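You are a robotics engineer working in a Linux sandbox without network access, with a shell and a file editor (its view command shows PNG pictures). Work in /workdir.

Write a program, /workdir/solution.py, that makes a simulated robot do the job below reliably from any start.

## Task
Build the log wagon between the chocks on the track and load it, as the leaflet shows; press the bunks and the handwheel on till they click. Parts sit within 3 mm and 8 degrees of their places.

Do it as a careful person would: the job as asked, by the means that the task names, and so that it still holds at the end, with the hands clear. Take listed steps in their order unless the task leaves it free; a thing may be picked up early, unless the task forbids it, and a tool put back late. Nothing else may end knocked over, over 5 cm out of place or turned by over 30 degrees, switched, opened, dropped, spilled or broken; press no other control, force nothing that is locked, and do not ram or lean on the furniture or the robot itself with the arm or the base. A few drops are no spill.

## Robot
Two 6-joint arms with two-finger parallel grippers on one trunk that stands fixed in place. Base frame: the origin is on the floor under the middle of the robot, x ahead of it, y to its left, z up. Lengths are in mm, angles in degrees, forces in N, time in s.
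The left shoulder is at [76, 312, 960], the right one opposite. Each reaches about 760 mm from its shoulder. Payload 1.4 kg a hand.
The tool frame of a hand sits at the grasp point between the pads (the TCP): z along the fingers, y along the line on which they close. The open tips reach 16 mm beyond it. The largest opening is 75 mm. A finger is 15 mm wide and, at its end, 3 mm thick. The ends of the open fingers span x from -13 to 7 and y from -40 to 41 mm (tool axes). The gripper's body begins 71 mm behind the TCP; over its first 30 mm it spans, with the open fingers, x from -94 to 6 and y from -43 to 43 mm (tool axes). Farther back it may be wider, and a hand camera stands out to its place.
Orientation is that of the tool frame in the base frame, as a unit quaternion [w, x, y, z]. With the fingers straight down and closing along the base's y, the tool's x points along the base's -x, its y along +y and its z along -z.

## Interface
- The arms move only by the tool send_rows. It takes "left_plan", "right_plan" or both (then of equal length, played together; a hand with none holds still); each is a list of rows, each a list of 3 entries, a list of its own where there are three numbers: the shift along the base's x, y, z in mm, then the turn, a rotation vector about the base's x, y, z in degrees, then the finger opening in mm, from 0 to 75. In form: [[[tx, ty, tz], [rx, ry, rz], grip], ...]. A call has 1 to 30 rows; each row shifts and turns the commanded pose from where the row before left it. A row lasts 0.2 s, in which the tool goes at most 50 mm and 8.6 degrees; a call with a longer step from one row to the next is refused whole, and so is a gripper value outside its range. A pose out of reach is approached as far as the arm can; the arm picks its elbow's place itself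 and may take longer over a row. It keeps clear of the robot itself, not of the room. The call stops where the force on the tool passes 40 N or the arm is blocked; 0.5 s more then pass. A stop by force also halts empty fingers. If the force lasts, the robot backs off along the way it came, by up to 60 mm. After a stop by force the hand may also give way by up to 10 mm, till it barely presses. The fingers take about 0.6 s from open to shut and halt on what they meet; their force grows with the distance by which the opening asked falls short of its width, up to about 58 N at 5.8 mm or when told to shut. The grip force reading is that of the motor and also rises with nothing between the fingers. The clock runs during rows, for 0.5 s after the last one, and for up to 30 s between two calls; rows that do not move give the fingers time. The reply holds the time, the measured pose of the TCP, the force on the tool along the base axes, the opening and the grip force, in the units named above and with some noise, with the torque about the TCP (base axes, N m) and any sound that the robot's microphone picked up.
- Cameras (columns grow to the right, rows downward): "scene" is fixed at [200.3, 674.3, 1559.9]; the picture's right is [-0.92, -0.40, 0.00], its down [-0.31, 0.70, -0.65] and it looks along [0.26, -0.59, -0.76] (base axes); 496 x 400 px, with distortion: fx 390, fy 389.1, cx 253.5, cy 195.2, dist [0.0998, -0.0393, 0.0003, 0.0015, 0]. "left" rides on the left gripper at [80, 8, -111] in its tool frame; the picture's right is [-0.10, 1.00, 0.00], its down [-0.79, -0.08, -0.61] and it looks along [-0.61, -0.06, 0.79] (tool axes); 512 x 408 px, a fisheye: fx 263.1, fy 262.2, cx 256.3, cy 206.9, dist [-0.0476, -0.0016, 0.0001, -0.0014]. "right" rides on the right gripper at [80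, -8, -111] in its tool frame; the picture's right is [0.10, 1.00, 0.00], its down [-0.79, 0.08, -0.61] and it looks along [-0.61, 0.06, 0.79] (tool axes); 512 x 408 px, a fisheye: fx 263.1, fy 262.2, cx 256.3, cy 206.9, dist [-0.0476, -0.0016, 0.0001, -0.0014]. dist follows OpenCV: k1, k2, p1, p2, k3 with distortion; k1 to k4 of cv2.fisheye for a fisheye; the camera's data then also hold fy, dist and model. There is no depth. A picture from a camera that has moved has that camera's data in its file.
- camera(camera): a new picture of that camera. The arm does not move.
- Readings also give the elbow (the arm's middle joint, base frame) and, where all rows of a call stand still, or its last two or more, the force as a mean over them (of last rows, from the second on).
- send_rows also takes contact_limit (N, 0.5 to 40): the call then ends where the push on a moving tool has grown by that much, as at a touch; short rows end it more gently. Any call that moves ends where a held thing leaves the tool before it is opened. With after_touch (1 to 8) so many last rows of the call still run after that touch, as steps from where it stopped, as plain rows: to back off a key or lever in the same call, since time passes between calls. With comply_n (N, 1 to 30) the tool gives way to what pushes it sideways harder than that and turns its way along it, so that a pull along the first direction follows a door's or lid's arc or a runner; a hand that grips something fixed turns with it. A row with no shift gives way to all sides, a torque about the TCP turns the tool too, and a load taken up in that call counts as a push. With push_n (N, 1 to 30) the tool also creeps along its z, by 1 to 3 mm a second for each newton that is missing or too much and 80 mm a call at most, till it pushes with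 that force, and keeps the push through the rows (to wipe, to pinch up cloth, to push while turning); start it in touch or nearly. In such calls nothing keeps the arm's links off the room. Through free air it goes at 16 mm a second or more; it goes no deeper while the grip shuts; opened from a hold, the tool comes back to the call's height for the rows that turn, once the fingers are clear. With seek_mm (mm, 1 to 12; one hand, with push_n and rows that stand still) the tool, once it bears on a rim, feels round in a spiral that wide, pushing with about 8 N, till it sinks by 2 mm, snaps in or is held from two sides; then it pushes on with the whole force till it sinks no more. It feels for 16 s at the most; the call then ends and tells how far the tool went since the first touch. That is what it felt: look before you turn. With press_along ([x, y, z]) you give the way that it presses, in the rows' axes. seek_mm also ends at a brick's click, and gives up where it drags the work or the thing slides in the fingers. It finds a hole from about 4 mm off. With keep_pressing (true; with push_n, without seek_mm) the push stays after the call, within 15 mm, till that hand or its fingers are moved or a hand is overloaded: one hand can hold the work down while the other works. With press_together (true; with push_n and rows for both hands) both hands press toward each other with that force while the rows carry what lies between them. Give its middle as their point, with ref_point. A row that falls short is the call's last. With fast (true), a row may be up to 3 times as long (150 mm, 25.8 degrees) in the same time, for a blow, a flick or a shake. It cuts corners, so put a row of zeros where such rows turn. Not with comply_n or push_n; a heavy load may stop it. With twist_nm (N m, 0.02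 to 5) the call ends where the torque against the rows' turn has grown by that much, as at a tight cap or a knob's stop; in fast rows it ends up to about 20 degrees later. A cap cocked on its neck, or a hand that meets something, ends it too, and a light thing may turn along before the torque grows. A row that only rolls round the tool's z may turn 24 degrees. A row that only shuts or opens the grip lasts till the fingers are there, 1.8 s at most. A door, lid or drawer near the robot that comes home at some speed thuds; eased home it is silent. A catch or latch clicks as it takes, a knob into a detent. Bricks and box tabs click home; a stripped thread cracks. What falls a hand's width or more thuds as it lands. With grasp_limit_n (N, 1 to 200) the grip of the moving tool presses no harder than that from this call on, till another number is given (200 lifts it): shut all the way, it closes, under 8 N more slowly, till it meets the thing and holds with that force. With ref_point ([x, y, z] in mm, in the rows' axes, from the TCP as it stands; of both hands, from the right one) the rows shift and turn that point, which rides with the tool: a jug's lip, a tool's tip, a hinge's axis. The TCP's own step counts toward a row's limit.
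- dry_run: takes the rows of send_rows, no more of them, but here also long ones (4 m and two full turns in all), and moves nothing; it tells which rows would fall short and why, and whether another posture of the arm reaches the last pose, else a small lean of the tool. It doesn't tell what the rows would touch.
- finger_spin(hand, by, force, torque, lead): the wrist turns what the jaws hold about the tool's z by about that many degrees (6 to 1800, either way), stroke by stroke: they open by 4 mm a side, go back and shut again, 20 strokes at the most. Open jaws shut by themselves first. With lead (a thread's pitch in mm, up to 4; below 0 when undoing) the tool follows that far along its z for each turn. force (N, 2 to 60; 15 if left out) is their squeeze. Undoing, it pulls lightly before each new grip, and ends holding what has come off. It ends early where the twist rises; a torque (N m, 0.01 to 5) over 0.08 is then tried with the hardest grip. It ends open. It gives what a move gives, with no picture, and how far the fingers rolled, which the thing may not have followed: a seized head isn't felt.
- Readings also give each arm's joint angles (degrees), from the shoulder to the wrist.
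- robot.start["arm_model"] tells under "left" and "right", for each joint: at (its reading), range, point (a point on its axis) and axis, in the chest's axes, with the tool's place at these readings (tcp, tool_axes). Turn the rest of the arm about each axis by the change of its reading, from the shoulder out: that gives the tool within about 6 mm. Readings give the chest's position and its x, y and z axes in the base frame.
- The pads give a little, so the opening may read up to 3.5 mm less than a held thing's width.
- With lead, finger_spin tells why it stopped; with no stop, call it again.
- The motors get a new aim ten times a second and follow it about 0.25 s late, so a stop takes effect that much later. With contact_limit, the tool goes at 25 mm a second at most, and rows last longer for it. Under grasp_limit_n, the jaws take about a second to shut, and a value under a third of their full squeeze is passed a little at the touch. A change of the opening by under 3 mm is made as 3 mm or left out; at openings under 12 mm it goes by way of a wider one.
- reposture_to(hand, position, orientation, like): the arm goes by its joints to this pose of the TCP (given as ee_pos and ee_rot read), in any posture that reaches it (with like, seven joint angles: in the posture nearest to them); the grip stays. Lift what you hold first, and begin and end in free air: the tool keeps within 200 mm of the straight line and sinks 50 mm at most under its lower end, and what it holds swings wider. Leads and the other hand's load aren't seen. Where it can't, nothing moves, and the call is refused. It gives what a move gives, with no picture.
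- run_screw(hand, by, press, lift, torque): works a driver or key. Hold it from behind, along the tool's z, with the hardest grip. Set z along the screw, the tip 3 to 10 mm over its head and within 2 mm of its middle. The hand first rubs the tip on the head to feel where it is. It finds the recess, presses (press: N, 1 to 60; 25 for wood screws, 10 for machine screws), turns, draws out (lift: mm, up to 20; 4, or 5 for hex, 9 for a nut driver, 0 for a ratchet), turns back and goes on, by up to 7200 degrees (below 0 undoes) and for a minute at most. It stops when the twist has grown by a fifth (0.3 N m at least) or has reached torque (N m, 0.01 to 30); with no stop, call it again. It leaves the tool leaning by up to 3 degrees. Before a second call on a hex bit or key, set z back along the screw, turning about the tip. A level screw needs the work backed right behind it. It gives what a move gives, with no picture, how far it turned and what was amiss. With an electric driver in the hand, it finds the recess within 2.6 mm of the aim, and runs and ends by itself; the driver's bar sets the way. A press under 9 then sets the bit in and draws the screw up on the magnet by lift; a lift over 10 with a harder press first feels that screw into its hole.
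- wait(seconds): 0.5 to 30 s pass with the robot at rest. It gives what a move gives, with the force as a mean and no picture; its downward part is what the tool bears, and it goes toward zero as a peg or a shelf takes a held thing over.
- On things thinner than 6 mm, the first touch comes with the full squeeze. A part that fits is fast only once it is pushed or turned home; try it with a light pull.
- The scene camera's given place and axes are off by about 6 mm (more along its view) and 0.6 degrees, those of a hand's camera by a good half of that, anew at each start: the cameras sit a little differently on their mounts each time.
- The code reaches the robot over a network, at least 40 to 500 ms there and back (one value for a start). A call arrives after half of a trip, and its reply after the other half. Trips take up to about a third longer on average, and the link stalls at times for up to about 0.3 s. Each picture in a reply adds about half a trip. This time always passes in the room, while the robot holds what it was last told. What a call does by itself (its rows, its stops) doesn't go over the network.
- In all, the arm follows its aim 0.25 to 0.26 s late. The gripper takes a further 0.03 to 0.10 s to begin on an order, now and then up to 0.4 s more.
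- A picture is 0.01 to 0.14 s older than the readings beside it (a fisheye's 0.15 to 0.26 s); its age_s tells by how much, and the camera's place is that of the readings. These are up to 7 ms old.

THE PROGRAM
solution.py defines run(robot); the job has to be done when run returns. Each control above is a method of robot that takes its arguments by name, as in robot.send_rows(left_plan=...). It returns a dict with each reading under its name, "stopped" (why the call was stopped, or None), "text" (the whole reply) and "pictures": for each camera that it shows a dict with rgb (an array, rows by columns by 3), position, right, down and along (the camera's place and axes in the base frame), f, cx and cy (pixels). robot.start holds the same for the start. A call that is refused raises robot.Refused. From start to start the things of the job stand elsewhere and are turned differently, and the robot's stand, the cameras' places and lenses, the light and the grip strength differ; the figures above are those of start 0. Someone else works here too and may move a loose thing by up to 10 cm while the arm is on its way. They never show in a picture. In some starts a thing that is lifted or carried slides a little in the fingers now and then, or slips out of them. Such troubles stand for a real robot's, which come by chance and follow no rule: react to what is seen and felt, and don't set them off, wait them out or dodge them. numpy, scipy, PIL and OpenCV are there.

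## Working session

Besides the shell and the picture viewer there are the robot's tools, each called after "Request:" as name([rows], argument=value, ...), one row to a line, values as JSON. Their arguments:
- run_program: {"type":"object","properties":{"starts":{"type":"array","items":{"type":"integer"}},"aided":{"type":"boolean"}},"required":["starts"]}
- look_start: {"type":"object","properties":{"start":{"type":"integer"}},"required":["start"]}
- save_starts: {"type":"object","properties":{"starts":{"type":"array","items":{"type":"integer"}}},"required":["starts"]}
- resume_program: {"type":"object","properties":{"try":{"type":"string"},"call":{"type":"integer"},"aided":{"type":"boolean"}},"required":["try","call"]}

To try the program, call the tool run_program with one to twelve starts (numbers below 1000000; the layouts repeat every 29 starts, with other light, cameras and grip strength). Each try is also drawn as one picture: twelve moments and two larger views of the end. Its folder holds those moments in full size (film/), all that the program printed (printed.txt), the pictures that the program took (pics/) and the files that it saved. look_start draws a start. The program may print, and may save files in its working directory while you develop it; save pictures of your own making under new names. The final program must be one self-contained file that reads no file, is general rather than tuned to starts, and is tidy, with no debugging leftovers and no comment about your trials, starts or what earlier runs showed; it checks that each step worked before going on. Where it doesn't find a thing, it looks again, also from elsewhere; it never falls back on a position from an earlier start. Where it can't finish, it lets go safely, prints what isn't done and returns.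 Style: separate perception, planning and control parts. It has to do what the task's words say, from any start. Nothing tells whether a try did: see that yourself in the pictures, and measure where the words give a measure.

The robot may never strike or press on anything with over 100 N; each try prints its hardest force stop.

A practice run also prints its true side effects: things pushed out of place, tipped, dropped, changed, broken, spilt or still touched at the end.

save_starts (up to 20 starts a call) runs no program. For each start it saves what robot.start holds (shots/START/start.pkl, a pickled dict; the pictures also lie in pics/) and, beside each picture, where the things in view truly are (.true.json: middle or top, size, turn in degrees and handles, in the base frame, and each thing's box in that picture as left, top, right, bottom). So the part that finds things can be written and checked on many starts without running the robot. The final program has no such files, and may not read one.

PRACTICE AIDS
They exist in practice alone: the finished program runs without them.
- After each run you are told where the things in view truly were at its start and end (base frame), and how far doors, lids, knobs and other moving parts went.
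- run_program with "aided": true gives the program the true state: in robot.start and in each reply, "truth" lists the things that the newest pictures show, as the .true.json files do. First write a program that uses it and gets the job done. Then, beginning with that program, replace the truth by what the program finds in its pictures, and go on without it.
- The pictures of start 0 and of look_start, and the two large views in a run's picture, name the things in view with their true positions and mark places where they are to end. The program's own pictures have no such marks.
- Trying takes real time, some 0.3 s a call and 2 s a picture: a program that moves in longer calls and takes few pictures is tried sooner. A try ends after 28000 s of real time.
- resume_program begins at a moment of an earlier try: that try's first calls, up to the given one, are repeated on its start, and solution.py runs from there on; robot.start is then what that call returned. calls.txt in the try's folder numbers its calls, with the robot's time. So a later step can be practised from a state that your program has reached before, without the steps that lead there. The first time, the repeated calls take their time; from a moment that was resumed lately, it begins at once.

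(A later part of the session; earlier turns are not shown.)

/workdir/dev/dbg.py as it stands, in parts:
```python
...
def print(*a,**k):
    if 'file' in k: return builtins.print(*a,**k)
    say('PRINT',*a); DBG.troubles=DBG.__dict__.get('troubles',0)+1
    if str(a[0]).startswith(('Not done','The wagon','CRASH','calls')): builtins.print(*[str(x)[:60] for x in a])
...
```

View /workdir/v/a.png

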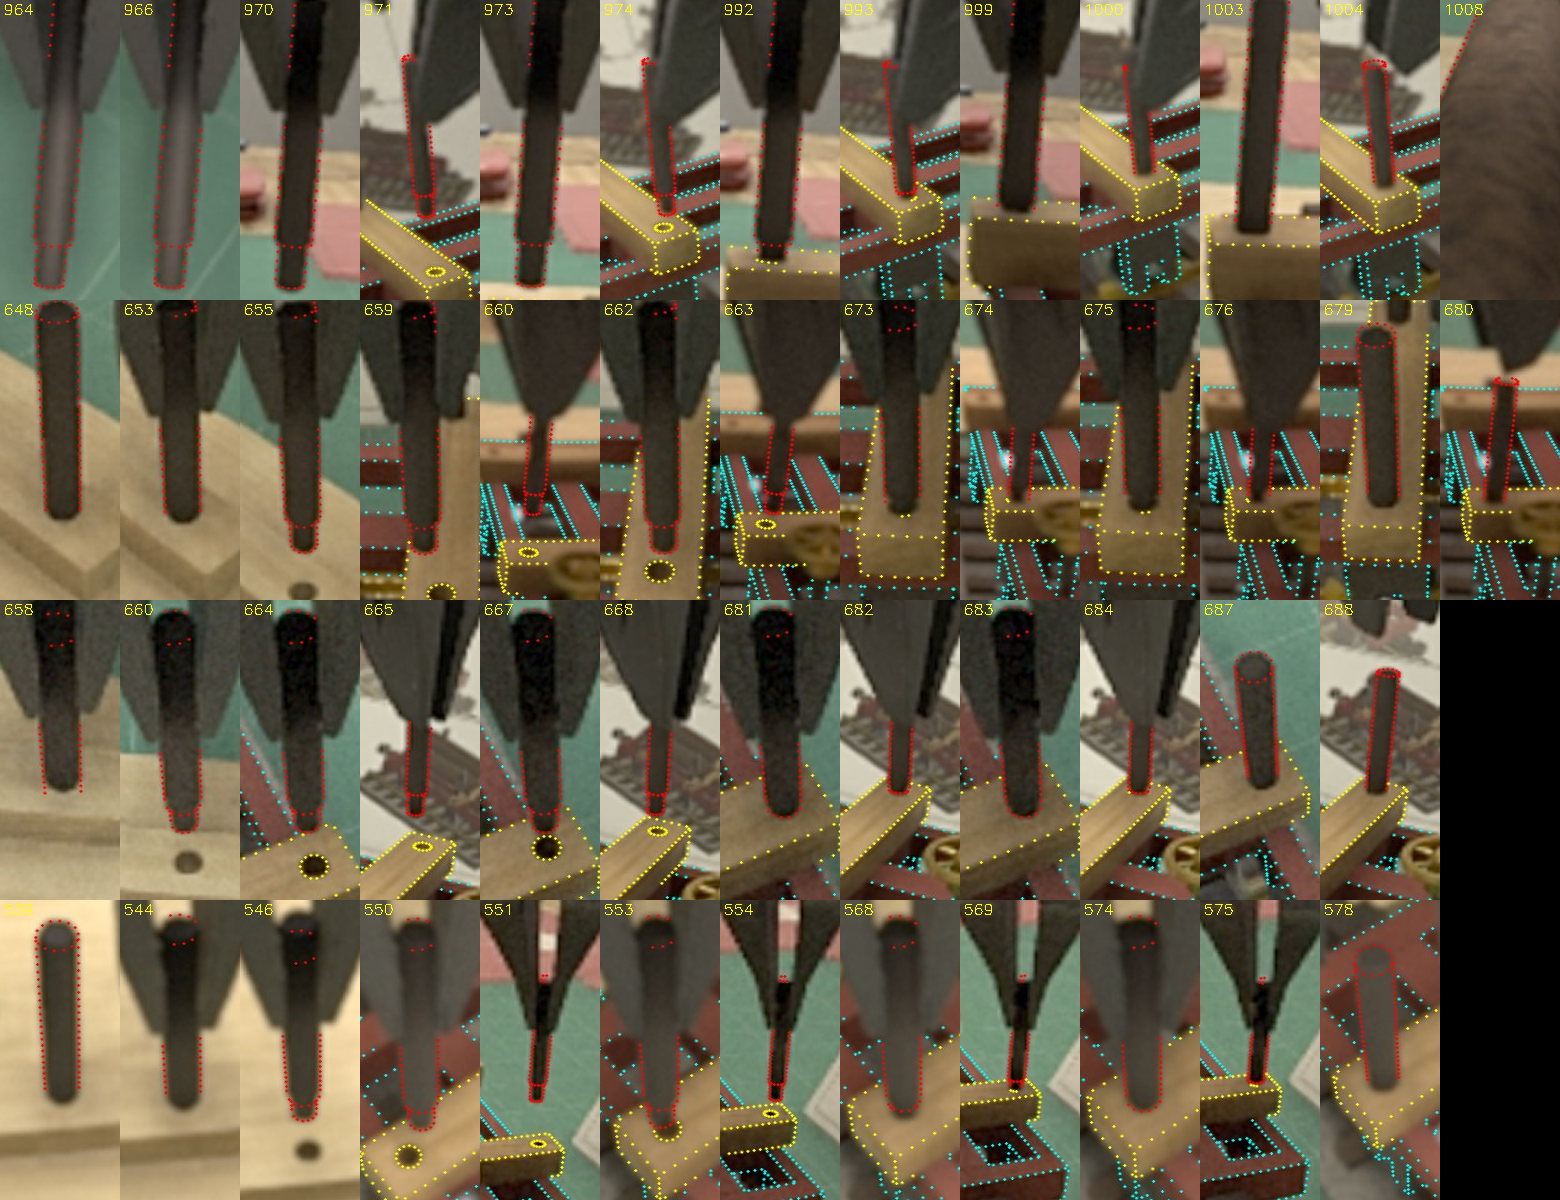

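```bash
cd /workdir; sed -n 95,159p src/05_solids.py; cat src/10_camera.py | sed -n 40,162p; cat dev/ld.py
```

```text
        for sign in (-1, 1) if is_round else ():
            points, outward = circle(t[:3, 3] + sign * half[2] * axes[2], half[0], step, t[:3, :3])
            found.append(np.stack(np.broadcast_arrays(points, outward, sign * axes[2]), 1))
        for k, a, b in () if is_round else itertools.product(range(3), (-1, 1), (-1, 1)):
            i, j = (k + 1) % 3, (k + 2) % 3
            points = t[:3, 3] + a * half[i] * axes[i] + b * half[j] * axes[j] + np.outer(spaced(half[k], step), axes[k])
            found.append(np.stack(np.broadcast_arrays(points, a * axes[i], b * axes[j]), 1))
    return np.concatenate(found)


def thinned(points, count):
    """So many of the points, spread evenly."""
    chosen, room = [], np.linalg.norm(points - points.mean(0), axis=1) + 1e3
    for _ in range(min(count, len(points))):
        chosen.append(points[room.argmax()])
        room = np.minimum(room, np.linalg.norm(points - chosen[-1], axis=1))
    return np.array(chosen)


class Shape:
    """A rigid thing as the cameras see it: its body, and the lines that show on it, with rings and a slot underneath."""

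    def __init__(self, body, step=3.0, drawn=None, rings=(), slot=None):
        self.body, self.step = body, step
        self.drawn = body if drawn is None else drawn
        edges = sharp_edges(self.drawn, step)
        point, one, other = edges.transpose(1, 0, 2)
        free = [body.distance(point + 0.3 * (a * one + b * other)) > 0 for a, b in ((1, -1), (-1, 1), (1, 1))]
        edges = edges[(free[0] == free[1]) & free[2]]
        lines = [np.stack([edges[:, 0], np.cross(edges[:, 1], edges[:, 2]), edges[:, 1], edges[:, 2]], 1)]
        for centre, radius, normal in rings:
            rot = cylinder((0, 0, 0), normal, 1).poses[0, :3, :3]
            points, outward = circle(np.array(centre, float), radius, step / 2, rot)
            lines.append(np.stack(np.broadcast_arrays(points, np.cross(rot[:, 2], outward), rot[:, 2], rot[:, 2]), 1))
        if slot is not None:
            mouth = sharp_edges(slot, step / 2)
            mouth = mouth[mouth[:, 1:, 2].min(1) < -0.5]
            lines.append(np.stack(np.broadcast_arrays(mouth[:, 0], np.cross(mouth[:, 1], mouth[:, 2]), -EZ, -EZ), 1))
        self.lines = np.concatenate(lines)
        self.hull = sharp_edges(body, 8.0)[:, 0]
        shafts = [t[:3, 3] + np.outer(spaced(half[2], 10), t[:3, 2]) + side * half[0] * t[:3, k]
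                  for t, half in zip(body.poses[body.round], body.halves[body.round]) for k in (0, 1) for side in SIDES]
        self.skin = thinned(np.concatenate([self.hull, *shafts]), 90)

    def outline(self, eye):
        """Points and directions of the lines that the eye (given in the shape's axes) sees."""
        points, tangents, one, other = self.lines.transpose(1, 0, 2)
        sight = unit(eye - points)
        facing = np.maximum((sight * one).sum(1), (sight * other).sum(1)) > 0.1
        points, tangents = [points[facing]], [tangents[facing]]
        for t, half in zip(self.drawn.poses[self.drawn.round], self.drawn.halves[self.drawn.round]):
            x, y, _ = (eye - t[:3, 3]) @ t[:3, :3]
            if half[2] < 1.5 or np.hypot(x, y) < 1.5 * half[0]:
                continue
            along = spaced(half[2], self.step)
            for side in (-1, 1):
                angle = np.arctan2(y, x) + side * np.arccos(half[0] / np.hypot(x, y))
                rim = t[:3, 3] + half[0] * (np.cos(angle) * t[:3, 0] + np.sin(angle) * t[:3, 1])
                points.append(rim + np.outer(along, t[:3, 2]))
                tangents.append(np.tile(t[:3, 2], (len(along), 1)))
        points, tangents = np.concatenate(points), np.concatenate(tangents)
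        seen = ~self.body.hides(points, eye) & (np.abs((unit(eye - points) * tangents).sum(1)) < 0.95)
        return points[seen], tangents[seen]


    """One picture with the camera's pose in the room."""

    def __init__(self, picture, lens, opening):
        self.lens, self.fingers = lens, Fingers(opening)
        self.mount, self.covariance, self.share = np.eye(4), np.eye(6), 0.0
        self.paints, self.sight, self.screens = None, None, Solids()
        self.rgb = np.ascontiguousarray(picture["rgb"])
        axes = np.array([picture["right"], picture["down"], picture["along"]], float).T
        self.pose = pose(picture["position"], Rotation.from_matrix(axes).as_matrix())
        self.tone = cv2.GaussianBlur(self.rgb.astype(np.float32), (0, 0), 0.6)
        self.noise = 0.4 + 1.2 * float(np.median(np.abs(np.diff(self.tone[60:340, 100:400], axis=1))))
        smooth = cv2.GaussianBlur(self.rgb.astype(np.float32), (0, 0), 1.0) + 4
        red, green, blue = np.log(smooth).transpose(2, 0, 1)
        mat = (green - red > 0.17) & (green - blue > 0.03) & (smooth[..., 1] > 28)
        self.mat = cv2.morphologyEx(mat.astype(np.uint8), cv2.MORPH_OPEN, np.ones((3, 3), np.uint8)) > 0

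    def project(self, points):
        return self.lens.project((np.asarray(points, float) - self.pose[:3, 3]) @ self.pose[:3, :3])

    def shows(self, pixels):
        inside = (pixels > 5).all(-1) & (pixels < [self.lens.width - 6, self.lens.height - 6]).all(-1)
        return inside & (np.linalg.norm((pixels - self.lens.centre) / self.lens.focal, axis=-1) < 0.96)

    @property
    def tool(self):
        return self.pose @ inverse(self.mount)

    def doubt(self, point):
        """How far off (mm) the view may see a point, because of its own pose's error."""
        lever = np.c_[np.eye(3), np.cross(point - self.pose[:3, 3], np.eye(3))]
        return np.sqrt(np.trace(lever @ self.covariance @ lever.T))

    def fingers_hide(self, points):
        return self.fingers.hide(apply(inverse(self.tool), points), self.mount[:3, 3])


def grid_marks(view):
    """Points on the mat's light lines: their rays, the rays' change along the line, and their weights."""
    closed = cv2.morphologyEx(view.mat.astype(np.uint8), cv2.MORPH_CLOSE, np.ones((3, 3), np.uint8))
    inner = cv2.erode(closed, np.ones((9, 9), np.uint8), borderValue=0) > 0
    if inner.sum() < 1500:
        return None
    light = np.log(view.rgb.astype(np.float32) @ np.float32([0.45, 0.35, 0.2]) + 6)
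    smooth = cv2.GaussianBlur(light, (0, 0), 1.1)
    gx, gy = (cv2.Sobel(smooth, cv2.CV_32F, *d, ksize=1) / 2 for d in ((1, 0), (0, 1)))
    xx, yy = (cv2.Sobel(smooth, cv2.CV_32F, *d, ksize=1) for d in ((2, 0), (0, 2)))
    xy = cv2.Sobel(gx, cv2.CV_32F, 0, 1, ksize=1) / 2
    tensor = [cv2.GaussianBlur(a * inner, (0, 0), 3.0) for a in (gx * gx, gx * gy, gy * gy)]
    across = 0.5 * np.arctan2(2 * tensor[1], tensor[0] - tensor[2])
    clean = np.hypot(2 * tensor[1], tensor[0] - tensor[2]) / (tensor[0] + tensor[2] + 1e-12)
    c, s = np.cos(across), np.sin(across)
    bend = -(xx * c * c + 2 * xy * c * s + yy * s * s)
    offset = (gx * c + gy * s) / np.maximum(bend, 1e-6)
    noise = 1.48 * np.median(np.abs(bend[inner]))
    v, u = np.nonzero(inner & (bend > 2.5 * noise) & (np.abs(offset) < 0.6) & (clean > 0.45))
    if len(u) < 80:
        return None
    normal = np.c_[c[v, u], s[v, u]]
    pixels = np.c_[u, v] + normal * offset[v, u, None]
    rays = view.lens.rays(pixels)
    along = view.lens.rays(pixels + normal[:, ::-1] * [-1, 1]) - rays
    return rays, unit(along), np.minimum(bend[v, u] / (5 * noise), 1.0) * clean[v, u]


def level_by_lines(marks, rot):
    """The camera's turn that makes the marks run along the mat's two axes."""
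    rays, along, weight = marks
    planes = np.cross(rays, along)
    for width in (0.2, 0.12, 0.08, 0.05, 0.04, 0.03):
        n, r = planes @ rot.T, rays @ rot.T
        lever = np.sqrt(1.001 - r[:, :2] ** 2)
        axis = np.argmin(np.abs(n[:, :2]) / lever, 1)
        rows = np.arange(len(n))
        error = n[rows, axis] / lever[rows, axis]
        jac = np.cross(n, np.eye(3)[axis]) / lever[rows, axis, None]
        w = weight * (r[:, 2] < -0.25) / (1 + (error / width) ** 2) ** 2
        rot = turn(-np.linalg.solve(jac.T @ (jac * w[:, None]) + 0.5 * np.eye(3), jac.T @ (w * error))) @ rot
    return rot


def fit_grid(marks, camera, origin, widths, expected, prior):
    """Fits the camera's pose so that the marks fall on the grid's lines.

    Gives the pose, the information that the marks add and the share of the marks that agree."""
    rays, along, weight = marks
    rows = np.arange(len(rays))
    for width in widths:
        r = rays @ camera[:3, :3].T
        n = np.cross(r, along @ camera[:3, :3].T)
        runs = np.argmin(np.abs(n[:, :2]) / np.sqrt(1.001 - r[:, :2] ** 2), 1)
        reach = (MAT_Z - camera[2, 3]) / np.minimum(r[:, 2], -0.05)
        level = (camera[:3, 3] + r * reach[:, None])[rows, 1 - runs] - origin[1 - runs]
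        slope = np.eye(3)[1 - runs] - EZ * (r[rows, 1 - runs] / np.minimum(r[:, 2], -0.05))[:, None]
        per_pixel = np.linalg.norm(slope, axis=1) * reach / 260
        error = wrapped(level, GRID) / per_pixel
        jac = np.c_[slope, np.cross(r * reach[:, None], slope)] / per_pixel[:, None]
        usable = weight * (per_pixel < 4.0) * (r[:, 2] < -0.2)
        w = usable * np.clip(1 - (error / (3 * width)) ** 2, 0, 1) ** 2
        information = jac.T @ (jac * w[:, None])
        pull = prior @ difference(camera, expected)
        camera = nudged(camera, -np.linalg.solve(information + prior, jac.T @ (w * error) + pull))
    return camera, information, (usable * (np.abs(error) < 0.8)).sum() / (usable.sum() + 20)


def search_grid(marks, camera, origin):
    """A first guess of the camera's place over the grid, and of the grid's origin if that is not known."""
    rays, along, weight = marks
    r = rays @ camera[:3, :3].T
    n = np.cross(r, along @ camera[:3, :3].T)
    runs = np.argmin(np.abs(n[:, :2]) / np.sqrt(1.001 - r[:, :2] ** 2), 1)
    flat = r[:, :2] / -np.minimum(r[:, 2], -0.05)[:, None]
    weight = weight / (1 + (flat ** 2).sum(1)) ** 1.5
    heights = camera[2, 3] - MAT_Z + np.arange(-22, 22.1, 1.0)
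    waves = np.stack([np.exp(2j * np.pi / GRID * np.outer(heights, flat[runs != k, k])) @ weight[runs != k]
                      for k in (0, 1)], 1)
    best = np.argmax(np.abs(waves).sum(1))
    line = camera[:2, 3] + np.angle(waves[best]) * GRID / (2 * np.pi)
    if origin is None:
        origin = line
    shift = np.r_[wrapped(origin - line, GRID), MAT_Z + heights[best] - camera[2, 3]]
    return shifted(camera, shift), origin


import builtins, os
os.chdir('/tmp')
_src=open('/workdir/solution.py').read()
exec(_src)
print=builtins.print
class R: pass
```

```bash
cd /workdir; cp -r src dev/src_bak13; cp solution.py dev/clean_081.py; cat > solution.py <<'E'
def show(tag, r):
    print(tag, r.get('time_s'), [l for l in r['text'].split('\n') if not l.startswith(('left_', 'right_', 'chest', 'time_s'))])
    for t in r.get('truth', []):
        if t['name'] in ('stake', 'log bunk', 'brake handwheel', 'wagon frame'):
            print('    ', t['name'], t['centre'], t.get('turn_deg', t.get('turn')))

def run(robot):
    show('start', robot.start)
    for k in range(3):
        show('wait', robot.wait(seconds=2.5))
        show('cam', robot.camera(camera='right'))
    show('right up', robot.send_rows(right_plan=[[[0, -20, 15], [0, 0, 0], 75]] * 5))
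    show('cam', robot.camera(camera='left'))
    show('left up', robot.send_rows(left_plan=[[[-3, 0, 8], [0, 0, 0], 24]] * 3))
    show('cam', robot.camera(camera='left'))
E
```

```text
(no output)
```

Request:
resume_program(try="081_start271", call=957, aided=true)

```text
start 271: the program ran to its end; ended at 1653 s after 10 calls; force stops 0; side effects: none; picture: runs/082_start271/film.png
truly, at the start (base frame, mm): wheelset middle [468.0, -58.0, 764.0], turned -158.0 degrees; wheelset middle [458.0, -162.0, 768.0], turned -94.0 degrees; wagon frame middle [534.0, 418.0, 785.0], turned -6.0 degrees; knuckle coupler middle [556.0, 327.0, 756.0], turned -96.0 degrees; knuckle coupler middle [622.0, 309.0, 756.0], turned 129.0 degrees; stake middle [403.0, 344.0, 783.0], turned -96.0 degrees; stake middle [440.0, 340.0, 783.0], turned -96.0 degrees; stake middle [477.0, 336.0, 783.0], turned -96.0 degrees; stake middle [514.0, 332.0, 783.0], turned -96.0 degrees; log middle [652.0, -189.0, 765.0], turned -94.0 degrees; log middle [597.0, -185.0, 765.0], turned -94.0 degrees; log middle [541.0, -181.0, 765.0], turned -94.0 degrees; log bunk middle [377.0, -110.0, 751.0], turned 171.0 degrees; log bunk middle [451.0, -263.0, 757.0], turned -94.0 degrees; brake handwheel middle [791.0, 355.0, 748.0], turned 89.0 degrees; wagon frame board middle [530.0, 378.0, 752.0], turned -96.0 degrees
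truly, at the end (base frame, mm): wheelset middle [585.0, 152.0, 784.0], turned -89.0 degrees; wheelset middle [585.0, 48.0, 784.0], turned -89.0 degrees; wagon frame middle [584.0, 101.0, 810.0], turned -89.0 degrees; knuckle coupler middle [586.0, -25.0, 803.0], turned -89.0 degrees; knuckle coupler middle [582.0, 226.0, 803.0], turned 91.0 degrees; stake middle [620.0, 49.0, 850.0], turned 161.0 degrees; stake middle [551.0, 49.0, 850.0], turned -99.0 degrees; stake middle [728.0, 116.0, 746.0], turned 179.0 degrees; stake middle [548.0, 152.0, 850.0], turned -74.0 degrees; log middle [652.0, -189.0, 765.0], turned -94.0 degrees; log middle [597.0, -185.0, 765.0], turned -94.0 degrees; log middle [541.0, -181.0, 765.0], turned -94.0 degrees; log bunk middle [585.0, 49.0, 823.0], turned 90.0 degrees; log bunk middle [584.0, 153.0, 824.0], turned -89.0 degrees; brake handwheel middle [560.0, 2.0, 845.0], turned 112.0 degrees; chocked track middle [585.0, 100.0, 758.0], turned -90.0 degrees
one ['taken']
     wagon frame [584.0, 101.0, 810.0] None
     stake [620.0, 49.0, 850.0] None
     stake [551.0, 49.0, 850.0] None
     stake [728.0, 116.0, 746.0] None
     stake [548.0, 152.0, 850.0] None
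     log bunk [585.0, 49.0, 823.0] None
     log bunk [584.0, 153.0, 824.0] None
     brake handwheel [560.0, 2.0, 845.0] None
wait 1648.1 []
     wagon frame [584.0, 101.0, 810.0] None
     stake [620.0, 49.0, 850.0] None
     stake [551.0, 49.0, 850.0] None
     stake [728.0, 116.0, 746.0] None
     stake [548.0, 152.0, 850.0] None
     log bunk [585.0, 49.0, 823.0] None
     log bunk [584.0, 153.0, 824.0] None
     brake handwheel [560.0, 2.0, 845.0] None
cam None ['taken']
     wagon frame [584.0, 101.0, 810.0] None
     stake [620.0, 49.0, 850.0] None
     stake [551.0, 49.0, 850.0] None
     stake [728.0, 116.0, 746.0] None
     stake [548.0, 152.0, 850.0] None
     log bunk [585.0, 49.0, 823.0] None
     log bunk [584.0, 153.0, 824.0] None
     brake handwheel [560.0, 2.0, 845.0] None
right up 1650.5 ["right joints allow a turn about the tool's z of: [170.0, -70.0]"]
     wagon frame [584.0, 101.0, 810.0] None
     stake [620.0, 49.0, 850.0] None
     stake [551.0, 49.0, 850.0] None
     stake [728.0, 116.0, 746.0] None
     stake [548.0, 152.0, 850.0] None
     log bunk [585.0, 49.0, 823.0] None
     log bunk [584.0, 153.0, 824.0] None
     brake handwheel [560.0, 2.0, 845.0] None
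cam None ['taken']
     wagon frame [584.0, 101.0, 810.0] None
     stake [620.0, 49.0, 850.0] None
     stake [551.0, 49.0, 850.0] None
     stake [728.0, 116.0, 746.0] None
     stake [548.0, 152.0, 850.0] None
     log bunk [585.0, 49.0, 823.0] None
     log bunk [584.0, 153.0, 824.0] None
     brake handwheel [560.0, 2.0, 845.0] None
left up 1652.3 ["left joints allow a turn about the tool's z of: [120.0, -120.0]"]
     wagon frame [584.0, 101.0, 810.0] None
     stake [620.0, 49.0, 850.0] None
     stake [551.0, 49.0, 850.0] None
     stake [728.0, 116.0, 746.0] None
     stake [548.0, 152.0, 850.0] None
     log bunk [585.0, 49.0, 823.0] None
     log bunk [584.0, 153.0, 824.0] None
     brake handwheel [560.0, 2.0, 845.0] None
cam None ['taken']
     wagon frame [584.0, 101.0, 810.0] None
     stake [620.0, 49.0, 850.0] None
     stake [551.0, 49.0, 850.0] None
     stake [728.0, 116.0, 746.0] None
     stake [548.0, 152.0, 850.0] None
     log bunk [585.0, 49.0, 823.0] None
     log bunk [584.0, 153.0, 824.0] None
     brake handwheel [560.0, 2.0, 845.0] None
```

```bash
cd /workdir; grep -v "^     \(wagon\|brake\|log bunk\)" runs/082_start271/printed.txt | head -30 | cut -c1-250; cat runs/082_start271/calls.txt | tail -12
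```

```text
start 1637.4 ["left joints allow a turn about the tool's z of: [110.0, -120.0]"]
     stake [620.0, 49.0, 850.0] None
     stake [551.0, 49.0, 850.0] None
     stake [620.0, 151.0, 851.0] None
     stake [550.0, 152.0, 853.0] None
wait 1640.6 ['heard: thud']
     stake [620.0, 49.0, 850.0] None
     stake [551.0, 49.0, 850.0] None
     stake [728.0, 116.0, 746.0] None
     stake [549.0, 151.0, 852.0] None
cam None ['taken']
     stake [620.0, 49.0, 850.0] None
     stake [551.0, 49.0, 850.0] None
     stake [728.0, 116.0, 746.0] None
     stake [550.0, 149.0, 851.0] None
wait 1644.4 []
     stake [620.0, 49.0, 850.0] None
     stake [551.0, 49.0, 850.0] None
     stake [728.0, 116.0, 746.0] None
     stake [548.0, 152.0, 850.0] None
cam None ['taken']
     stake [620.0, 49.0, 850.0] None
     stake [551.0, 49.0, 850.0] None
     stake [728.0, 116.0, 746.0] None
     stake [548.0, 152.0, 850.0] None
wait 1648.1 []
     stake [620.0, 49.0, 850.0] None
     stake [551.0, 49.0, 850.0] None
     stake [728.0, 116.0, 746.0] None
     stake [548.0, 152.0, 850.0] None
956 1635.4 s send_rows
957 1637.4 s send_rows
958 1640.6 s wait
959 1641.0 s camera
960 1644.4 s wait
961 1644.7 s camera
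962 1648.1 s wait
963 1648.4 s camera
964 1650.5 s send_rows
965 1650.8 s camera
966 1652.3 s send_rows
967 1652.6 s camera
```

```bash
cd /workdir; cp dev/clean_081.py solution.py; ls dev | tr '\n' ' '; echo; grep -l "follow_held" dev/*.py; cat dev/mk.sh; grep -n "def plan_views" -A32 src/*.py | cut -d- -f3- | cut -c1-160; cat src/12_fingers.py | sed -n 25,52p
```

```text
cam0.py clean_081.py cols.py data.py dbg.py ef.sh evalfind.py ex1.py ex10.py ex11.py ex12.py ex13.py ex14.py ex15.py ex2.py ex3.py ex4.py ex5.py ex6.py ex7.py ex8.py ex9.py ex_base.py fitarm.py gt.py ident.py kin0.py ld.py lg.sh load.py m_finger.py m_frame.py m_rest.py meas.py mk.sh mont.py off.py ov.py pics.py pinch poses007.pkl reg.py reg2.py res.sh resm.sh servosim.py show.py sim.py simall.sh simsum.sh sol_040.py solution_071.py src_bak1 src_bak10 src_bak11 src_bak12 src_bak13 src_bak2 src_bak3 src_bak4 src_bak5 src_bak6 src_bak7 src_bak8 src_bak9 stakestat.py strip.py sub.py surv.py topsim.py unused.py v7.py zoom.py 
dev/clean_081.py
dev/solution_071.py
#!/bin/bash
cd /workdir; python - "$@" <<'P'
import glob,sys
parts=[open(f).read().strip('\n') for f in sorted(glob.glob('src/*.py'))+sys.argv[1:]]
open('solution.py','w').write('\n\n\n'.join(parts)+'\n')
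P
python -m py_compile solution.py && wc -l solution.py
src/40_paths.py:182:def plan_views(arm, target, opening, obstacles, distance, elevation, azimuths=(0,), fault=None):
    """Postures from which the camera sees the target from about one of those ways, the best first.

    Azimuth 0 is from the shoulder. fault tells what else speaks against a place of the camera."""
    bearing = np.degrees(np.arctan2(*(target - arm.base)[1::-1]))
    tools, costs = [], []
    asides = sorted({azimuth + aside for azimuth in azimuths for aside in (0, -20, 20, -40, 40)})
    slopes = [slope for slope in elevation - np.array([0, 10, 20, 32, -10, -20]) if 14 < slope < 86]
    for far, slope, aside in itertools.product((1.0, 1.17, 1.33, 1.5, 1.9, 2.4), slopes, asides):
        heading = about(EZ, bearing + aside)
        eye = target - far * distance * heading @ about(EY, slope) @ EX
        cost = 6 * (far - 1) + ((slope - elevation) / 16) ** 2 + (np.abs(aside - np.array(azimuths)).min() / 35) ** 2
        cost += fault(eye) if fault else 0
        for off in (12, 22, 32):
            rot = heading @ about(EY, slope - off - np.degrees(np.arcsin(arm.mount[2, 2]))) @ DOWN
            tools.append(pose(eye - rot @ arm.mount[:3, 3], rot))
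            costs.append(cost + ((off - 22) / 16) ** 2)
    q = arm.solve(np.array(tools))
    order = np.argsort(costs + (np.maximum(q[:, 0] - 45, 0) / 12) ** 2)
    order = order[(arm.spare(q[order]) > 8) & (q[order, 2] < 140)]
    for batch in np.array_split(order, len(order) // 12 + 1) if len(order) else ():
        yield from q[batch[(arm.clearance(q[batch], opening, obstacles) > 12) & (arm.own_room(q[batch]) > 8)]]
        for side, (a, b, count) in itertools.product((-1, 1), self.STRETCHES):
            a, b = (np.array([x, side * (y + self.opening / 2), z]) for x, y, z in (a, b))
            points.append(np.linspace(a, b, count))
            tangents.append(np.tile(unit(b - a), (count, 1)))
        return np.concatenate(points), np.concatenate(tangents)

    def hide(self, points, eye, margin=1.2):
        """Whether the fingers or the gripper's body stand between the eye and each point."""
        hidden = np.zeros(len(points), bool)
        if not len(points):
            return hidden
        sight = points - eye
        with np.errstate(divide="ignore", invalid="ignore"):
            shares = [(self.FRONT - eye[0]) / sight[:, 0]]
            shares += [(side * (self.opening / 2 + 0.3) - eye[1]) / sight[:, 1] for side in (-1, 1)]
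            for k, share in enumerate(shares):
                x, y, z = (eye + share[:, None] * sight).T
                ahead = (share > 0) & (share < 1)
                pad = margin if k == 0 else 0.0
                off = np.abs(y) - self.opening / 2
                hidden |= (ahead & (z < self.Z[-1] + margin) & (x < self.FRONT + margin) & (off > -pad)
                           & (x > np.interp(z, self.Z, self.BACK) - 3 * margin)
                           & (off < np.interp(z, self.Z, self.THICK) + margin))
                if k == 0:
                    hidden |= ahead & (z < self.Z[0] + 4) & (np.abs(y) < self.opening / 2 + 40)
        return hidden | (sight[:, 2] < -0.5 * sight[:, 0])
```

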